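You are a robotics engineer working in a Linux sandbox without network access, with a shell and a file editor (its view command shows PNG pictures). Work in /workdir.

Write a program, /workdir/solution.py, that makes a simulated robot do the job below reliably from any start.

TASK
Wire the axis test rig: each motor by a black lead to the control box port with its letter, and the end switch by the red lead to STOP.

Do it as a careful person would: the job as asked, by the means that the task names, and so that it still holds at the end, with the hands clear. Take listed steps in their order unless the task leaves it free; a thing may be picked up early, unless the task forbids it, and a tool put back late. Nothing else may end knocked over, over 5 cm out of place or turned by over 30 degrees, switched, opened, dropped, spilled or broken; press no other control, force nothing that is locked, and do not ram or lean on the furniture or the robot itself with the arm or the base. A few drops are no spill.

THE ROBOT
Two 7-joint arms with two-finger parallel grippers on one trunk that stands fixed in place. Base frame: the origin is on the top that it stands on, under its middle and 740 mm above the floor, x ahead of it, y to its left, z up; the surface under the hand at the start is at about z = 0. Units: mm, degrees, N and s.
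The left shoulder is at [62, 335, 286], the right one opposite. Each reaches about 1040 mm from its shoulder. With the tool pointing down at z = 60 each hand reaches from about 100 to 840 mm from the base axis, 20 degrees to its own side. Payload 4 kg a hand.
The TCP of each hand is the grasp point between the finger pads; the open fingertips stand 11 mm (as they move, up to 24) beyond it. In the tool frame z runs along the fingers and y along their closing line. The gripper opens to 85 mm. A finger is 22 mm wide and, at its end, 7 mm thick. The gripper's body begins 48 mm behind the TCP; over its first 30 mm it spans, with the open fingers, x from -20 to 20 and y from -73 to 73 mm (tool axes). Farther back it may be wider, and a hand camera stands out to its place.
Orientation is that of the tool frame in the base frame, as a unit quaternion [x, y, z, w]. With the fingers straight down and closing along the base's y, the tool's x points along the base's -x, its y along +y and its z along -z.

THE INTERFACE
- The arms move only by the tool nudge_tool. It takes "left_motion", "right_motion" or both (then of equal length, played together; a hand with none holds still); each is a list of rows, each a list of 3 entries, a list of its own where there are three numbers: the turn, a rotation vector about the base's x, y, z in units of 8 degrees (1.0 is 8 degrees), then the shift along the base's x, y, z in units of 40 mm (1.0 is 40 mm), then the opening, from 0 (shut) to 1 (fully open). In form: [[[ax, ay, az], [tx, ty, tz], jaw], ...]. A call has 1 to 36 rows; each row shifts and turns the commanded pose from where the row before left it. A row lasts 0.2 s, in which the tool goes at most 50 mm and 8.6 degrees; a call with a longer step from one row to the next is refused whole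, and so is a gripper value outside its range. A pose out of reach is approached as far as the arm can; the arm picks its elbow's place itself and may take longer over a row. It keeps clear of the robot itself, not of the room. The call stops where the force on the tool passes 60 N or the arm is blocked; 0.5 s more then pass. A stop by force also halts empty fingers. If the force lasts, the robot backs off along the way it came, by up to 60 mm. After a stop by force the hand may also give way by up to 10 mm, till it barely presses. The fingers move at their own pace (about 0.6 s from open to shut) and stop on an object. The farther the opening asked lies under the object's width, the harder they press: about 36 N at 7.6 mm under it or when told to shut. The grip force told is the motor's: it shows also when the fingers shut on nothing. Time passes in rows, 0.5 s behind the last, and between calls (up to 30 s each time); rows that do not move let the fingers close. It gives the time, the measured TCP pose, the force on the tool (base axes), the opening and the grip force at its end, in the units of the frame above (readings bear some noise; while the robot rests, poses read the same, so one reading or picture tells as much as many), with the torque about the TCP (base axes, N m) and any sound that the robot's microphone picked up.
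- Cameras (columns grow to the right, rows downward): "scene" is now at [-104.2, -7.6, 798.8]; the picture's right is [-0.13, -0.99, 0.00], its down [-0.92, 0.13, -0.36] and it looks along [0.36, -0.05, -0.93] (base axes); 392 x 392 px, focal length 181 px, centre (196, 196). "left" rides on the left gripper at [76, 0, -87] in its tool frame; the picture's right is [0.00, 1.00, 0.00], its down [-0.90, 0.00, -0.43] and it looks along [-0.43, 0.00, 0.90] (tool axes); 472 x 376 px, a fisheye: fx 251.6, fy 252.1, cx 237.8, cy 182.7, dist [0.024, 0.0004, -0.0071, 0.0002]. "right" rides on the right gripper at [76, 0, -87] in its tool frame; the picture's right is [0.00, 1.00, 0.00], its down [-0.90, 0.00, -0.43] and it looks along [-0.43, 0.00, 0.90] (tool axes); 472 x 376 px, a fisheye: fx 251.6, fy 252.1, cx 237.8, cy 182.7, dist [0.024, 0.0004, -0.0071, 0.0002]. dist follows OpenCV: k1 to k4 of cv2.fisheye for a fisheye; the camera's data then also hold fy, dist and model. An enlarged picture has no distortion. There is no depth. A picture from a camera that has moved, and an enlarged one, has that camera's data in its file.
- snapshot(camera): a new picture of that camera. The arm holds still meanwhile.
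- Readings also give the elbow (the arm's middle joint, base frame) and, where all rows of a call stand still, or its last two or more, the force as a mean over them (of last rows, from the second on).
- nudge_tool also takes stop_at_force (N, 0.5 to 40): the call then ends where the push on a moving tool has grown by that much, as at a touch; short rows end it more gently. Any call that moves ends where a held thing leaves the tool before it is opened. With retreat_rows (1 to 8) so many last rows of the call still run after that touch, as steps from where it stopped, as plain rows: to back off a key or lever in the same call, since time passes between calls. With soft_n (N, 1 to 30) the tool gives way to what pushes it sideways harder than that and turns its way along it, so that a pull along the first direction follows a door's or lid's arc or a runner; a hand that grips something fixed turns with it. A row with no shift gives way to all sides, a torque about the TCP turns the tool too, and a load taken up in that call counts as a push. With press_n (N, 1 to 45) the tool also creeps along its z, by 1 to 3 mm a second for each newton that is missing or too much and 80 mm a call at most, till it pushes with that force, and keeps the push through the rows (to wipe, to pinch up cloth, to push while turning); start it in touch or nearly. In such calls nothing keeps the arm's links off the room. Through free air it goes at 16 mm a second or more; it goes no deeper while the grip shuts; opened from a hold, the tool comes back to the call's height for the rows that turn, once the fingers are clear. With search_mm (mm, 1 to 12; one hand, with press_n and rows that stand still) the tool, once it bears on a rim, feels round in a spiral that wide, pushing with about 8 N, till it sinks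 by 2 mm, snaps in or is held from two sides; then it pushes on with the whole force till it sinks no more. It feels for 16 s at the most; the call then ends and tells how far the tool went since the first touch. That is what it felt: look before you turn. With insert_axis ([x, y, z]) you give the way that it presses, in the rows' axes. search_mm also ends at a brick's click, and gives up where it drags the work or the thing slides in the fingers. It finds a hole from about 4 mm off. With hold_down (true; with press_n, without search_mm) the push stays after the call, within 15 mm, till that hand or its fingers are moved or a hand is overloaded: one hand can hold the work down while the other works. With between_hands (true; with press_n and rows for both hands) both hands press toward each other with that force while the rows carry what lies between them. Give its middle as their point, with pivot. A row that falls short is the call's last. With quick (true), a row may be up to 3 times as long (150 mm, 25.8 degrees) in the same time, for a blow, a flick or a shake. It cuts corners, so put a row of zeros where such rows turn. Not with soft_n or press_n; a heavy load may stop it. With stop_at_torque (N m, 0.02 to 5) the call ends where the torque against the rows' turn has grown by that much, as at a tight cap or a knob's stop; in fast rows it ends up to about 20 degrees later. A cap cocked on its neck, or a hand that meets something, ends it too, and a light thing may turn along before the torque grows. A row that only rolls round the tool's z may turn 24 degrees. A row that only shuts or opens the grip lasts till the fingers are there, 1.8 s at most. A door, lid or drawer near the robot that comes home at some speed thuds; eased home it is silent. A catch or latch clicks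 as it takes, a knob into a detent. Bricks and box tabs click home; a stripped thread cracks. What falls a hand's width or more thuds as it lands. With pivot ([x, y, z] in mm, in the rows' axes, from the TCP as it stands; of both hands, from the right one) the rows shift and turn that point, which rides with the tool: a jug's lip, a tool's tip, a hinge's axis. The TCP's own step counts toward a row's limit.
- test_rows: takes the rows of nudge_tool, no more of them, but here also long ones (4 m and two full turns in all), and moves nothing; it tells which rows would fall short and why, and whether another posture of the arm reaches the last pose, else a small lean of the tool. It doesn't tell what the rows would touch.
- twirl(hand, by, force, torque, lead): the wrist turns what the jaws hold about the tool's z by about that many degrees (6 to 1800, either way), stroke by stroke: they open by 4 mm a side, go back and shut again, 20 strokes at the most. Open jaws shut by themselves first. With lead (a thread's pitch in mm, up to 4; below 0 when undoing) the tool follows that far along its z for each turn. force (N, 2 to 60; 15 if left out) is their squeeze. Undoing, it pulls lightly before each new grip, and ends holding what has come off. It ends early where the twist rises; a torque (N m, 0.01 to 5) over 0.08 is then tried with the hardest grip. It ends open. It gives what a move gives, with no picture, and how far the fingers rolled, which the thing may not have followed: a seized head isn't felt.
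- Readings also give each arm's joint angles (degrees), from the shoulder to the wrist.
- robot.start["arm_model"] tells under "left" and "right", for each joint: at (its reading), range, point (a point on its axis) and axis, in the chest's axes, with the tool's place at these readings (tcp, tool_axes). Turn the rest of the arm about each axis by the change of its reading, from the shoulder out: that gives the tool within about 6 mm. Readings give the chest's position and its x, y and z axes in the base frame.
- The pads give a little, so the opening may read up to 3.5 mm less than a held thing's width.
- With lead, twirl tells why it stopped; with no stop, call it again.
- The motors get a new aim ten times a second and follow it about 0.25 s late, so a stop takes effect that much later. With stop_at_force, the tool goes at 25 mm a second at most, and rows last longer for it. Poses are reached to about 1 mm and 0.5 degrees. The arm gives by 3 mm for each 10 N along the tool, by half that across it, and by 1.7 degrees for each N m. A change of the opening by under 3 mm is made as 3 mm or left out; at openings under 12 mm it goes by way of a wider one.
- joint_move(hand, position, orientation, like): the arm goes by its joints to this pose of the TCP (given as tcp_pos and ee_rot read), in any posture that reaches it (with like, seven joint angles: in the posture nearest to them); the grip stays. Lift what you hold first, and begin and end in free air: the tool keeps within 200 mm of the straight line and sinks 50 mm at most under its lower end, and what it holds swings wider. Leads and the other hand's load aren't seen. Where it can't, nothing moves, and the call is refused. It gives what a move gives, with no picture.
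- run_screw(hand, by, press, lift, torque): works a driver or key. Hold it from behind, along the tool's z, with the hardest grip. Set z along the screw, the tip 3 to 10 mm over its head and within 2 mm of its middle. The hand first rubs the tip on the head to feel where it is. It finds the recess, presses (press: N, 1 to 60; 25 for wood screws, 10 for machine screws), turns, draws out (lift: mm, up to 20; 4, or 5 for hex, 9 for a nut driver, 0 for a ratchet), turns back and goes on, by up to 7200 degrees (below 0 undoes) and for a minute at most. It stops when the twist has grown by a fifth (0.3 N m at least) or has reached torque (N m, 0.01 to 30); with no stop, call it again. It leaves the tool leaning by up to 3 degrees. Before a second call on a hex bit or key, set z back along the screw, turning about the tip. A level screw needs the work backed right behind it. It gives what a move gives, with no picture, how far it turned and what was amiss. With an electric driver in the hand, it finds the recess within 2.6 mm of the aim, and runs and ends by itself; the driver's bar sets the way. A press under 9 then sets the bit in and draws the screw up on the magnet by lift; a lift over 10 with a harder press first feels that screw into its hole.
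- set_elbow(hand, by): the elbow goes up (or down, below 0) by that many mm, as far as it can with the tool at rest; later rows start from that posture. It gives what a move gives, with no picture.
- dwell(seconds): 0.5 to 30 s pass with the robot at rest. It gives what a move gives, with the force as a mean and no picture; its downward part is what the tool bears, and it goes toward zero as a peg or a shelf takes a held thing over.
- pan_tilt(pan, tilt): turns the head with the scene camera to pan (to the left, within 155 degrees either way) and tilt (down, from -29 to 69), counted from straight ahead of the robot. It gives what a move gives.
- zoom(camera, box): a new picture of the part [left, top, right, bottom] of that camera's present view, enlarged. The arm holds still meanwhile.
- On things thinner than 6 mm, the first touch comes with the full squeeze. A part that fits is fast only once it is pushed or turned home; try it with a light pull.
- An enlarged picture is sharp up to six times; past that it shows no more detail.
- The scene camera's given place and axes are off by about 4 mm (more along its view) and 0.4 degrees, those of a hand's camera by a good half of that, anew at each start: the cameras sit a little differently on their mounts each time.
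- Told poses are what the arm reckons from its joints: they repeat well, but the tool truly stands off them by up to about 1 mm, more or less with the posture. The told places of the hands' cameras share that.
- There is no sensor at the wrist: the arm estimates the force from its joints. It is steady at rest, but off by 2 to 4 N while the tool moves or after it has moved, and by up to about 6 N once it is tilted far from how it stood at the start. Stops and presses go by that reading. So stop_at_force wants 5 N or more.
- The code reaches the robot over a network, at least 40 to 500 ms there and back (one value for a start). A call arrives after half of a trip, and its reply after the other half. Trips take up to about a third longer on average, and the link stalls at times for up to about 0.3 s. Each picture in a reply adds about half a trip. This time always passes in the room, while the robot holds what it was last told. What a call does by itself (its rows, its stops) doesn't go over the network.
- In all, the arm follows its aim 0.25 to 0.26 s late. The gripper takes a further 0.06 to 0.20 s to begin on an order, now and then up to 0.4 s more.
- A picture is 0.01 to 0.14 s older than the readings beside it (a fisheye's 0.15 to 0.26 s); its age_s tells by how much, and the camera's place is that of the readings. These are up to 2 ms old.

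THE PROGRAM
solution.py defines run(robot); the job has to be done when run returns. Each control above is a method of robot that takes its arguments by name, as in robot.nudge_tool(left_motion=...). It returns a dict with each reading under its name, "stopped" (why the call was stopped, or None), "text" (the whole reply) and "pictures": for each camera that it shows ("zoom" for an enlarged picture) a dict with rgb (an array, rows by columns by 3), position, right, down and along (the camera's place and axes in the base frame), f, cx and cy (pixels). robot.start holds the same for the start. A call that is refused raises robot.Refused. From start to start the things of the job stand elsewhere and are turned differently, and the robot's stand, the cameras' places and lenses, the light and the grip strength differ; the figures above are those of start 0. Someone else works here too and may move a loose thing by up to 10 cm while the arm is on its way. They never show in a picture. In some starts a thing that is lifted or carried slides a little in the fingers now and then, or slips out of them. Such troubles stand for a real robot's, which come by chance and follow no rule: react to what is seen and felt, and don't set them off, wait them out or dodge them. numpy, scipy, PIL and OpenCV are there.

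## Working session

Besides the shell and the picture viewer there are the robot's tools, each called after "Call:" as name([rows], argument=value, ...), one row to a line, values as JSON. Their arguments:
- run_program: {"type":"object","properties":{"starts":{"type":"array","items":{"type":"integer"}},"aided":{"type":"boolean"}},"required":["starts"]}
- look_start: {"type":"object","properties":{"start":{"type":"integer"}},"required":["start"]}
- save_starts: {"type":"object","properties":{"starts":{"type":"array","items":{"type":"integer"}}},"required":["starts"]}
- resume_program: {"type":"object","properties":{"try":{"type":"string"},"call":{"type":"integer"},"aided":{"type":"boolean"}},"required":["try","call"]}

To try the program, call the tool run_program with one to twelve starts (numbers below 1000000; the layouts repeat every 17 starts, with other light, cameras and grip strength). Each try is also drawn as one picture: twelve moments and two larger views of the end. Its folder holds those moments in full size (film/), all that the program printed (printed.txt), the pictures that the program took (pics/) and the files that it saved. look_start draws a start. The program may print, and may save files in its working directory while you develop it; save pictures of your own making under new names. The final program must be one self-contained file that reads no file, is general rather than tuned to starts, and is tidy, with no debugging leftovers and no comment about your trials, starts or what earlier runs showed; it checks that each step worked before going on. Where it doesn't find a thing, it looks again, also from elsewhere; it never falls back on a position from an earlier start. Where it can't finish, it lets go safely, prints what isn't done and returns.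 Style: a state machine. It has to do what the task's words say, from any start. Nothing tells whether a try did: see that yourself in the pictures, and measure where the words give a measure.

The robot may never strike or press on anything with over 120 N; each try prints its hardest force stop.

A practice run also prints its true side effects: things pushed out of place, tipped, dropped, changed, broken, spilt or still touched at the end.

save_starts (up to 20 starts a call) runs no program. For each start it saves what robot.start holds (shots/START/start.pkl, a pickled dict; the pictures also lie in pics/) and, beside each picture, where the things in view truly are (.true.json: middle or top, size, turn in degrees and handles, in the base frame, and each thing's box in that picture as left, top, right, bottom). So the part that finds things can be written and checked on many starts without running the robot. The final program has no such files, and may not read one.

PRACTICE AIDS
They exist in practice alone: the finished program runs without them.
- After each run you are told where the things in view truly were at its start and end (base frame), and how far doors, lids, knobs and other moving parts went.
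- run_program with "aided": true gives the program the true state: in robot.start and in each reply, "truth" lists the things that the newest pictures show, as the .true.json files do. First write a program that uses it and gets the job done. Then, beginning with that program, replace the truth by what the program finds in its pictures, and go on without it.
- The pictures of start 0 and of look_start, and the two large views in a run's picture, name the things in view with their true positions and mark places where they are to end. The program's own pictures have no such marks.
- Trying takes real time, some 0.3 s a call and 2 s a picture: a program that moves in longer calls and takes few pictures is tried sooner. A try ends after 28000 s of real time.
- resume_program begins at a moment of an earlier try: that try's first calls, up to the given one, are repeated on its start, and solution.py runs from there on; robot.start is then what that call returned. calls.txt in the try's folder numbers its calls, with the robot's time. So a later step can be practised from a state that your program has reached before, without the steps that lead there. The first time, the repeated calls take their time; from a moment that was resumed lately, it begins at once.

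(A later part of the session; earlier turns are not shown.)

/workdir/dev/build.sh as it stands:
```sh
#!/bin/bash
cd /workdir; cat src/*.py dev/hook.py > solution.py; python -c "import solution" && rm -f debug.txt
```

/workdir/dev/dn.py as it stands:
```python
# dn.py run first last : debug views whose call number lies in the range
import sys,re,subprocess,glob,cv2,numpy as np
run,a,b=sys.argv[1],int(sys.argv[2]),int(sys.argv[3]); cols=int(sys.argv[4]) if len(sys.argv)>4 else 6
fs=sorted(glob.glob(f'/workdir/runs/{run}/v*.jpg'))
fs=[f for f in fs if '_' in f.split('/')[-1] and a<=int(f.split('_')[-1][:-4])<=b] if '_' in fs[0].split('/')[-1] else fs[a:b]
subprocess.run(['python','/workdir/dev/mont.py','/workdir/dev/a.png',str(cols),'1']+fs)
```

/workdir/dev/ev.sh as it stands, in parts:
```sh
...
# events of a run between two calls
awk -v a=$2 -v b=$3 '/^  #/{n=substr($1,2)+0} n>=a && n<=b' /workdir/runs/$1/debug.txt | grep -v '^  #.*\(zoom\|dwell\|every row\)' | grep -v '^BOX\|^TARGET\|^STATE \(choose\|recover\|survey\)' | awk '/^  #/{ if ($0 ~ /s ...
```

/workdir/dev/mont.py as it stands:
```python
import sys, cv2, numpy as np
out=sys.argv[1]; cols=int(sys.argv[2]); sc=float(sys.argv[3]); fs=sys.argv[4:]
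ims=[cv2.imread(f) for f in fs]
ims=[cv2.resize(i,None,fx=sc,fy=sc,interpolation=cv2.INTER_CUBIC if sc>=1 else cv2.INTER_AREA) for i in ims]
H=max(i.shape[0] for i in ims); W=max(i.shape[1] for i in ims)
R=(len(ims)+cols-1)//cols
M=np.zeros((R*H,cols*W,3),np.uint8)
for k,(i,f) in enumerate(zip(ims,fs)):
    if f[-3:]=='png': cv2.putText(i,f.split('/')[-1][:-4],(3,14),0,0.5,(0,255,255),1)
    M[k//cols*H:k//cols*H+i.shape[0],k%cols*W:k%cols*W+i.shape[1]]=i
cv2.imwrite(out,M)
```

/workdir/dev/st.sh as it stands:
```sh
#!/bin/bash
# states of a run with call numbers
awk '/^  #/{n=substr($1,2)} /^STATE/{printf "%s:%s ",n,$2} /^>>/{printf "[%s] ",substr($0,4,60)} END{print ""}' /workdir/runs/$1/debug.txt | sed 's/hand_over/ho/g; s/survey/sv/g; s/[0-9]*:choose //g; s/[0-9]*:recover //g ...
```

Call:
resume_program(try="036_start136", call=1)

```text
start 136: the program ran to its end; ended at 1726 s after 772 calls; force stops 0; side effects: none; picture: runs/038_start136/film.png
truly, at the start (base frame, mm): black motor lead middle [63.0, -110.0, 11.0]; motor plug middle [75.0, -208.0, 6.0], turned -15.0 degrees; motor plug middle [35.0, -203.0, 6.0], turned 79.0 degrees; black motor lead middle [5.0, -199.0, 14.0]; black motor lead middle [419.0, 231.0, 6.0]; motor plug middle [342.0, 173.0, 6.0], turned 161.0 degrees; motor plug middle [323.0, 209.0, 6.0], turned 161.0 degrees; red switch lead middle [178.0, -171.0, 13.0]; switch plug middle [164.0, -193.0, 6.0], turned 71.0 degrees; switch plug middle [126.0, -181.0, 6.0], turned 27.0 degrees; axis test rig middle [354.0, -158.0, 34.0], turned 101.0 degrees
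truly, at the end (base frame, mm): black motor lead middle [325.0, -111.0, 102.0]; motor plug middle [282.0, -141.0, 68.0], turned 102.0 degrees; motor plug middle [365.0, -119.0, 79.0], turned -78.0 degrees; black motor lead middle [15.0, -203.0, 14.0]; motor plug middle [-12.0, -295.0, 6.0], turned -39.0 degrees; motor plug middle [-48.0, -279.0, 6.0], turned -84.0 degrees; black motor lead middle [419.0, 231.0, 6.0]; motor plug middle [340.0, 175.0, 6.0], turned 159.0 degrees; motor plug middle [323.0, 209.0, 6.0], turned 164.0 degrees; red switch lead middle [180.0, -159.0, 13.0]; switch plug middle [173.0, -186.0, 6.0], turned 88.0 degrees; switch plug middle [126.0, -181.0, 6.0], turned -179.0 degrees; axis test rig middle [354.0, -158.0, 34.0], turned 101.0 degrees; folded orange t-shirt middle [401.0, 613.0, 31.0], turned 91.0 degrees; folded orange t-shirt middle [395.0, 606.0, 10.0], turned 89.0 degrees; orange t-shirt middle [256.0, 393.0, 30.0], its own corners (two of the hem, then the upper outer ends) [[235.0, 316.0, 2.0], [284.0, 382.0, 5.0], [341.0, 381.0, 1.0], [166.0, 338.0, 1.0]], the middle of its top edge [280.0, 491.0, 9.0], 18% lying open
hand_over: the plug is not to be made out in the fingers
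hand_over: the plug has slid too far in the fingers
hand_over: the plug is not to be made out in the fingers
hand_over: the plug has slid too far in the fingers
hand_over: the plug has slid too far in the fingers
carry: forced snag
pick_up: the fingers came down on something
Not done: 6 plugs are not in their sockets.
cpu 168.5 calls 772 MB 464
```

```bash
cd /workdir; dev/build.sh; dev/st.sh 038_start136; grep "^FIT held\|^COVERED\|^STRAYS\|^GRAB\|^LAID\|^>>\|^STRETCH" runs/038_start136/debug.txt | sed 's/np.float64//g; s/array//g; s/  */ /g' | cut -c1-170
```

```text
:find_rig 52:sv 59:fetch 103:lay_down 114:sv 124:me 132:pu 142:pr 144:size_up 151:ho 177:carry 187:aim 190:in 197:rel 201:sv 211:me 219:pu 232:pr 234:ho [ho: the plug is not to be made out in the fingers] 252:lay_down 265:sv 275:me 283:pu 296:pr 298:ho [ho: the plug has slid too far in the fingers] 315:lay_down 328:sv 337:me 345:pu 355:pr 357:ho [ho: the plug is not to be made out in the fingers] 374:lay_down 387:sv 397:me 405:pu 418:pr 420:ho [ho: the plug has slid too far in the fingers] 437:lay_down 450:sv 459:me 467:pu 477:pr 479:ho [ho: the plug has slid too far in the fingers] 496:lay_down 509:sv 518:me 526:pu 536:pr 538:ho 564:carry [carry: forced snag] 564:lay_down 598:sv 607:search 644:fetch 652:lay_down 663:sv 673:me 681:pu [pu: the fingers came down on something] 698:sv 705:me 713:pu 726:pr 728:ho 754:carry 756:aim 759:in 768:rel [Not done: 6 plugs are not in their sockets.] [cpu 168.5 calls 772 MB 464] 
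STRAYS [(([ 75.2, -208.1, 6.3]), 0.81), (([ 34.6, -203.9, 10.3]), 0.8), (([ -13.1, -292.8, 13.3]), 0.72), (([ -43.3, -279.3, 7.3]), 0.54)]
GRAB 320.0 [ 75.2 -208.1 6.3] [-0. -1. 0.] 2.122928101214205 [-0. -0.4 -0.9] [ 1.3 1.5 -0.8] 16.0
LAID [430. 150. 14.5] False
FIT held ('right', 'left') [70. 74. 72.] [ 0.2 0.3 -0.2] [ 0.3 -1.1 0.6]
FIT held ('right', 'left') [58. 67. 63.] [ 0.7 0.3 -0.5] [ 0.5 -1.5 1.2]
COVERED 8.087243941998825 0.18291060241330534
FIT held ('right', 'left') [65. 73. 72.] [-0.5 0. -0.6] [-0.4 0.5 -0.8]
FIT held ('right',) [71. 46.] [-0. 0. -0.] [ 0.1 -0. -0.1]
FIT held ('right', 'left') [40. 58. 55.] [-2.5 -0.4 -0.9] [0.5 1.5 0.9]
FIT held ('right', 'left') [38. 55. 52.] [0.4 0.1 0.2] [0.2 6.8 0.8]
>> hand_over: the plug is not to be made out in the fingers
STRETCH 337.51922594539496 [-1.9 -2.6 1.4] None
LAID [250. 60. 10.9] True
FIT held ('right', 'left') [44. 53. 51.] [-1.6 0. -1. ] [-0. 1.9 -0.1]
FIT held ('right', 'left') [40. 51. 55.] [-4.4 -0.5 -2.5] [ -0.1 -18.5 2.1]
COVERED 11.088398221268196 0.5808318786291419
>> hand_over: the plug has slid too far in the fingers
STRETCH 345.48945470853675 [-0.5 -4. 0.2] None
LAID [310. 60. 6.4] True
FIT held ('right', 'left') [42. 51. 58.] [-1.6 0. -0.1] [ -0.7 -11.4 2.1]
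FIT held ('right', 'left') [39. 52. 53.] [-3.7 -0.2 -1.3] [ -0.3 -20.2 2.3]
>> hand_over: the plug is not to be made out in the fingers
STRETCH 338.08328715594564 [ 0.1 -5.5 0.5] None
LAID [250. 60. 9.7] True
FIT held ('right', 'left') [52. 57. 55.] [-2. -0.7 -1.4] [0.3 5. 0.9]
FIT held ('right', 'left') [48. 53. 53.] [-4.1 -0.5 -3.4] [ 0.3 -16.1 2.2]
COVERED 9.692360525443137 0.547919581852074
>> hand_over: the plug has slid too far in the fingers
STRETCH 353.1309406570223 [-0.1 -6.9 -1.1] None
LAID [310. 60. 6.7] True
FIT held ('right', 'left') [54. 53. 52.] [ 0.2 -0.2 0. ] [-0.2 -0.1 0. ]
FIT held ('right', 'left') [48. 51. 53.] [-3.3 -0.4 -4.1] [ 0.9 -16.3 -1.5]
COVERED 8.814428691755168 0.5504844594168241
>> hand_over: the plug has slid too far in the fingers
STRETCH 354.87038227807074 [ 0.7 -4.9 -2.1] None
LAID [280. 60. 8.3] True
FIT held ('left', 'right') [41. 65. 64.] [-2. 0. -0.5] [ 1.1 2.9 -0.8]
FIT held ('left', 'right') [43. 55. 53.] [-1.9 -0.4 -0.4] [0.8 4.9 0.3]
COVERED 9.134302607502573 0.2098975994683875
FIT held ('left', 'right') [63. 70. 68.] [ 0.1 -0.3 0.1] [ 0.4 -1.4 -0.4]
>> carry: forced snag
LAID [ 190. -240. 11.1] False
STRAYS [(([ 345.9, -190.3, 35.3]), 0.8), (([354.2, -44.3, 31.3]), 0.48), (([404.3, -35.6, 40.3]), 0.42), (([ 371.8, -136.2, 22.3]), 0.42), (([ 307.6, -136.2, 52.3]), 0.5)
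GRAB 276.0 [ 327.6 -235.3 73.4] [ 0.1 0.9 -0.3] 1.3894329364569928 [ 0. 0. -1.] [0.7 1.4 3.7] 2.9
STRETCH 277.9057062230766 [ 0.4 -6.3 -0.4] stopped in row 36 (left hand): the force on the tool changed by as much as was asked; the commanded pose now lies on the row's 
LAID [310. 60. 38.4] True
>> pick_up: the fingers came down on something
FIT held ('right', 'left') [53. 79. 77.] [-1.6 0.2 -0.6] [-0.3 -0.3 -3.1]
FIT held ('right', 'left') [52. 76. 75.] [-1.2 0.4 -0.7] [-0.2 -0.8 -2.7]
COVERED 5.523085960242667 0.01429016684003494
FIT held ('right', 'left') [71. 75. 73.] [-0.8 -0.1 0.4] [0. 0.5 0.1]
FIT held ('right',) [76. 67.] [-0. 0. -0.] [-0.1 0.1 0.1]
>> Not done: 6 plugs are not in their sockets.
>> cpu 168.5 calls 772 MB 464
```

```bash
cd /workdir; python dev/dn.py 038_start136 234 440 4; ls runs/038_start136/v*.jpg | awk -F_ '{n=$NF+0; if(n>=234&&n<=440)printf "%s ", n}'; python - <<'E'
import glob,re,subprocess
fs=[];n=0
for l in open('/workdir/runs/038_start136/debug.txt'):
    if l.startswith('  #'): n=int(l.split()[0][1:])
    if l.startswith('FIT held') and 234<n<500: fs+=sorted(glob.glob(f'/workdir/runs/038_start136/v*_{n}.jpg'))[:2]
subprocess.run(['python','/workdir/dev/mont.py','/workdir/dev/a.png','4','1']+fs)
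E
```

```text
241 241 246 246 275 275 283 283 304 304 309 309 337 337 345 345 363 363 368 368 397 397 405 405 426 426 431 431 
```

View /workdir/dev/a.png

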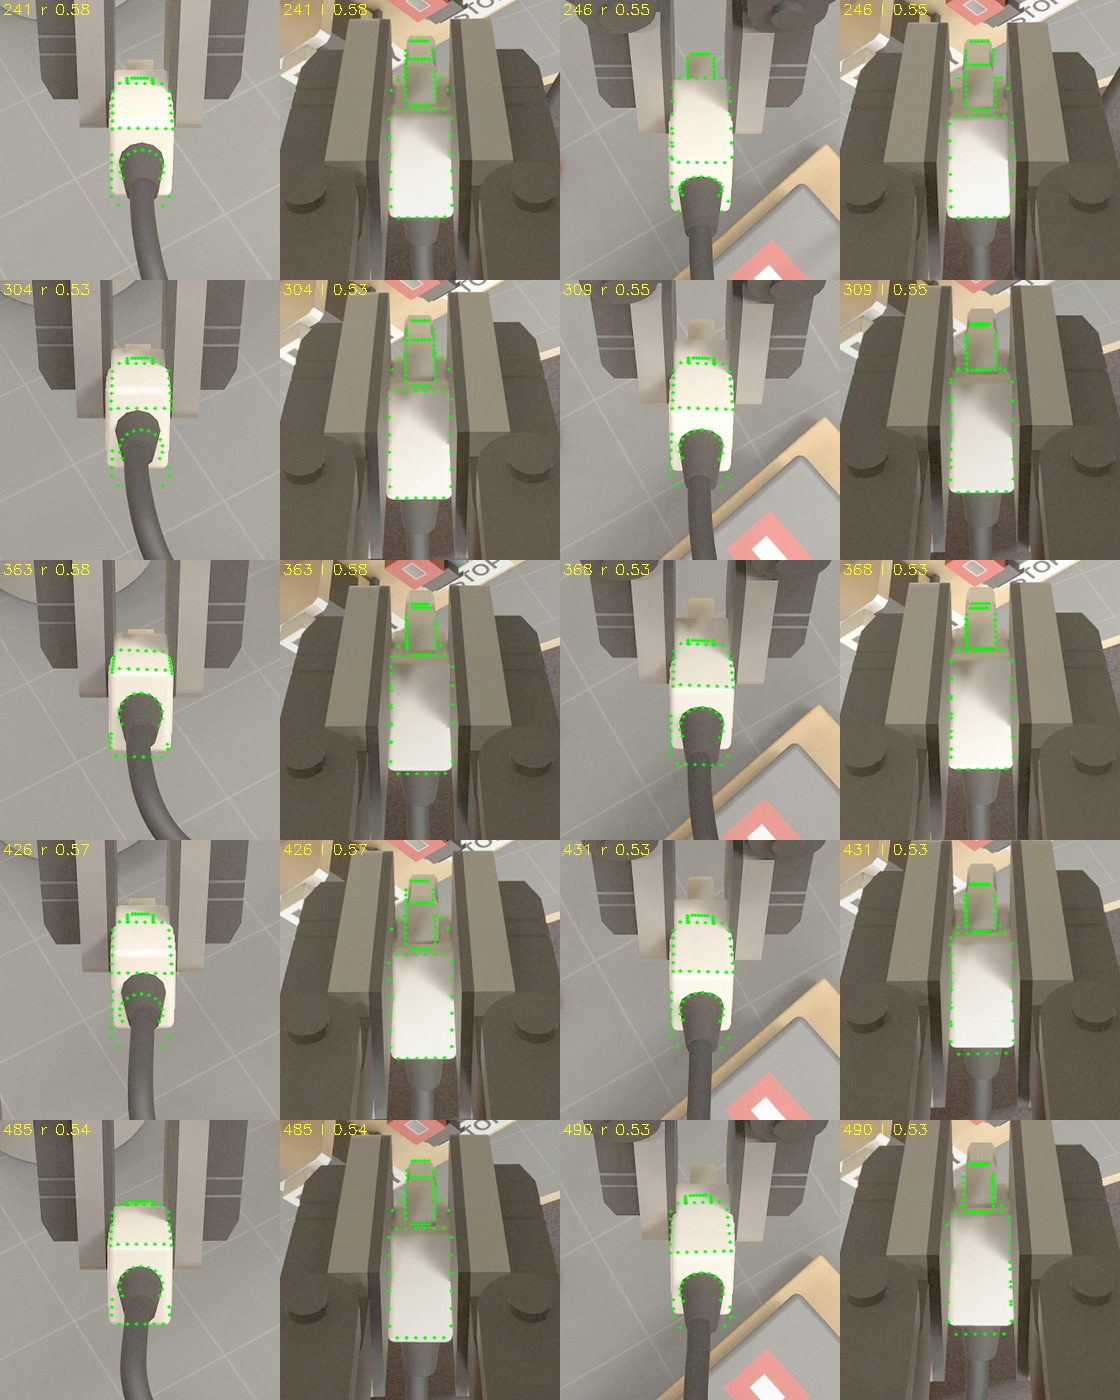

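```bash
cd /workdir; grep -l "load_fits" dev/t*.py | xargs ls -t | head -5; cat dev/hook.py | head -70; nproc; free -g | head -2
```

```text
dev/t9.py
dev/t10.py
dev/t8.py

# ======== development hook (not part of the final program)
import builtins as _b
_dbg=open('debug.txt','w',buffering=1)
def dbg(*a): _b.print(*a,file=_dbg)
def print(*a): _b.print(*a); dbg('>>',*a)
import pickle as _pickle, time as _time, traceback as _tb
class _Stream:
    def __init__(s,name): s.f=open(name,'wb')
    def append(s,x): _pickle.dump(x,s.f); s.f.flush()
class _Rec:
    def __init__(s, robot):
        s._r=robot; s.Refused=robot.Refused; s.start=robot.start; s.log=_Stream('log.pkl'); s.log.append(robot.start); s.n=0; s.truth=robot.start.get('truth')
    def __getattr__(s, name):
        def call(**k):
            s.n+=1; t0=_time.process_time()
            try: r=getattr(s._r,name)(**k)
            except s.Refused as e:
                s.log.append((name,k,str(e))); dbg(f'  #{s.n} {name} REFUSED {e}'); raise
            s.log.append((name,k,r)); s.truth=r.get('truth',s.truth)
            h='left' if 'left_motion' in k or k.get('hand')=='left' else 'right'
            if name=='test_rows': dbg(f'  #{s.n} test {h} {r["text"][:170]}')
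            elif 'time' in r:
                ex=[l[:150] for l in r['text'].split('\n') if not l.startswith(('left_','right_','chest','head','time')) and 'allow a turn' not in l]; ex=[l[:70] if l.startswith('stopped') else l for l in ex]
                o={a:b for a,b in k.items() if a in('press_n','search_mm','stop_at_force')}
                dbg(f"  #{s.n} {name[:5]} {h[0]} {o or ''} t{r['time']} p{r[h+'_tcp_pos']} F{r[h+'_force']} w{r[h+'_gripper_width']} q{[round(x) for x in r[h+'_joint angles']]} {ex or ''}")
            else: dbg(f"  #{s.n} {name} {k.get('camera')}")
            return r
        return call
_shown=[]
def show(pictures,plug=None):
    for p in pictures:
        im=np.clip(p.rgb,0,255).astype(np.uint8).copy()
        if plug is not None:
            try:
                for u in p.project(outline(p,plug.pose,plug.colour)[0]): cv2.circle(im,tuple(np.round(u*16).astype(int)),22,(0,255,0),-1,cv2.LINE_AA,4)
            except Exception: pass
        im=cv2.resize(im,(280,280),interpolation=cv2.INTER_AREA)
        cv2.putText(im,f'{_REC[0].n} {p.camera[0]} '+(f'{plug.score:.2f}' if plug else ''),(2,14),0,.5,(255,255,0),1)
        cv2.imwrite(f'v{len(_shown):03d}_{_REC[0].n}.jpg',im[...,::-1]); _shown.append(1)
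def show_held(pictures,grip,T,score):
    for p in pictures:
        size=280; c=p.project(apply(T,(0,0,-9))); r=p.f*26/norm(apply(T,(0,0,-9))-p.eye); s=size/2/r
        M=np.array([[s,0,size/2-s*c[0]],[0,s,size/2-s*c[1]]])
        im=cv2.warpAffine((np.sqrt(np.clip(p.rgb,0,255)/255)*255).astype(np.uint8),M,(size,size),flags=cv2.INTER_CUBIC)
        sh=HeldShape(grip.colour,grip.roll); spots,along,out,radius,weight,side=sh.lines
        eye=apply(inv(T),p.eye); normal=unit(np.cross(along,spots-eye))
        points=spots+radius*normal*np.clip((normal*out).sum(-1,keepdims=True),-1,1)
        hid=np.any([hidden_by(*so,eye,spots+(radius+.15)*out) for so in sh.solids],axis=0)
        for u in p.project(apply(T,points[~hid])): cv2.circle(im,tuple(np.round((M@np.r_[u,1])*16).astype(int)),18,(0,255,0),-1,cv2.LINE_AA,4)
        cv2.putText(im,f'{_REC[0].n} {p.camera[0]} {score:.2f}',(2,14),0,.5,(255,255,0),1)
        cv2.imwrite(f'v{len(_shown):03d}_{_REC[0].n}.jpg',im[...,::-1]); _shown.append(1)
def show_pinches(p,options):
    if p is None: return
    im=np.clip(p.rgb,0,255).astype(np.uint8).copy()
    for k,(w,T) in enumerate(options[::18]):
        a=p.project(apply(T,[[0,-9,FINGERTIP-3],[0,9,FINGERTIP-3]])).round().astype(int)
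        cv2.line(im,tuple(a[0].tolist()),tuple(a[1].tolist()),(0,255,0) if k==0 else (255,255,0) if k<4 else (0,120,255),2)
    im=cv2.resize(im,(280,280),interpolation=cv2.INTER_AREA)
    cv2.putText(im,f'{_REC[0].n} {p.camera[0]}',(2,14),0,.5,(255,255,0),1)
    cv2.imwrite(f'v{len(_shown):03d}_{_REC[0].n}.jpg',im[...,::-1]); _shown.append(1)
_REC=[None]
def dbg_hang(hang,pictures,points):
    show(pictures)
    ts=[np.array(t['centre'])-points[0] for t in (_REC[0].truth or []) if t['name'].endswith('plug')]
    ts=[t for t in ts if t[2]<-25 and norm(t[:2])<150 and t[2]>-345]
    dbg('HANG',hang,'true',ts)
_fits=[None]
def _spy(name):
    fn=globals()[name]
2
               total        used        free      shared  buff/cache   available
Mem:               3           0           3           0           0           3
```

```bash
cd /workdir && ls && ls src dev runs | head -200 && wc -l src/*
```

```text
dev
pics
runs
shots
solution.py
src
start0
dev:
a.png
arm5.json
b.png
build.sh
cache_011_start0.pkl
cache_011_start1.pkl
cache_011_start13.pkl
cache_011_start4.pkl
cache_012_start10.pkl
cache_012_start2.pkl
cache_012_start3.pkl
cache_012_start5.pkl
cache_012_start7.pkl
cache_012_start9.pkl
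collect1.py
collect2.py
collect3.py
data.py
dn.py
dv.sh
e28.py
e29.py
e30.py
e31.py
e32.py
ev.sh
f_028_start26_539.pkl
final.py
fit2.py
fix_015_10.pkl
fix_015_13.pkl
fix_015_3.pkl
fix_015_4.pkl
fix_015_5.pkl
fix_015_7.pkl
geo.py
hang.pkl
hook.py
ins.py
land.py
lib0.py
lib1.py
m1.py
mkstate.py
mont.py
mont0.png
mont1.png
p1.py
p_job.py
p_new.py
p_push.py
p_rock.py
p_strip.py
probe.sh
s1.py
s2.py
src_015
src_017
src_021
src_028
src_034
src_035
src_036
st.sh
state.pkl
stray_sets.py
stray_sets2.py
stray_sets3.py
strays_021_start0.pkl
strays_021_start12.pkl
strays_021_start8.pkl
strays_028_start21.pkl
strays_028_start24.pkl
strays_032.pkl
strays_034_start102.pkl
strays_034_start103.pkl
strays_034_start104.pkl
strays_034_start105.pkl
strays_034_start106.pkl
strays_034_start111.pkl
sub.py
t1.py
t10.py
t11.py
t12.py
t13.py
t14.py
t15.py
t16.py
t17.py
t2.py
t3.py
t30.py
t31.py
t32.py
t33.py
t34.py
t35.py
t36.py
t37.py
t4.py
t40.py
t41.py
t42.py
t43.py
t44.py
t45.py
t46.py
t47.py
t48.py
t49.py
t5.py
t6.py
t7.py
t8.py
t9.py
t_pinch.py
t_strip.py
v1.py
v2.py
v3.py
v4.py
v5.py
v6.py
v7.py
v8.py

runs:
002_start1
003_start7
004_start7
005_start16
006_start16
007_start16
008_start16
009_start16
010_start16
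011_start0
011_start1
011_start13
011_start4
012_start10
012_start2
012_start3
012_start5
012_start7
012_start9
013_start9
014_start4
014_start7
015_start10
015_start13
015_start3
015_start4
015_start5
015_start7
016_start5
017_start0
017_start1
017_start13
017_start3
017_start4
017_start5
018_start1
019_start1
020_start0
020_start1
020_start13
020_start16
020_start2
020_start4
020_start7
020_start9
021_start0
021_start11
021_start12
021_start14
021_start15
021_start6
021_start7
021_start8
022_start0
023_start0
024_start0
025_start0
026_start7
027_start7
028_start17
028_start18
028_start19
028_start20
028_start21
028_start22
028_start24
028_start26
028_start27
028_start29
028_start30
028_start33
    17 src/00_head.py
    67 src/10_geometry.py
    83 src/20_arm.py
   285 src/30_motion.py
   124 src/40_camera.py
    57 src/45_topview.py
   192 src/50_rig.py
   172 src/55_plug.py
   134 src/57_held.py
   264 src/60_plan.py
   126 src/65_table.py
   106 src/67_stray.py
   716 src/70_job.py
  2343 total
```

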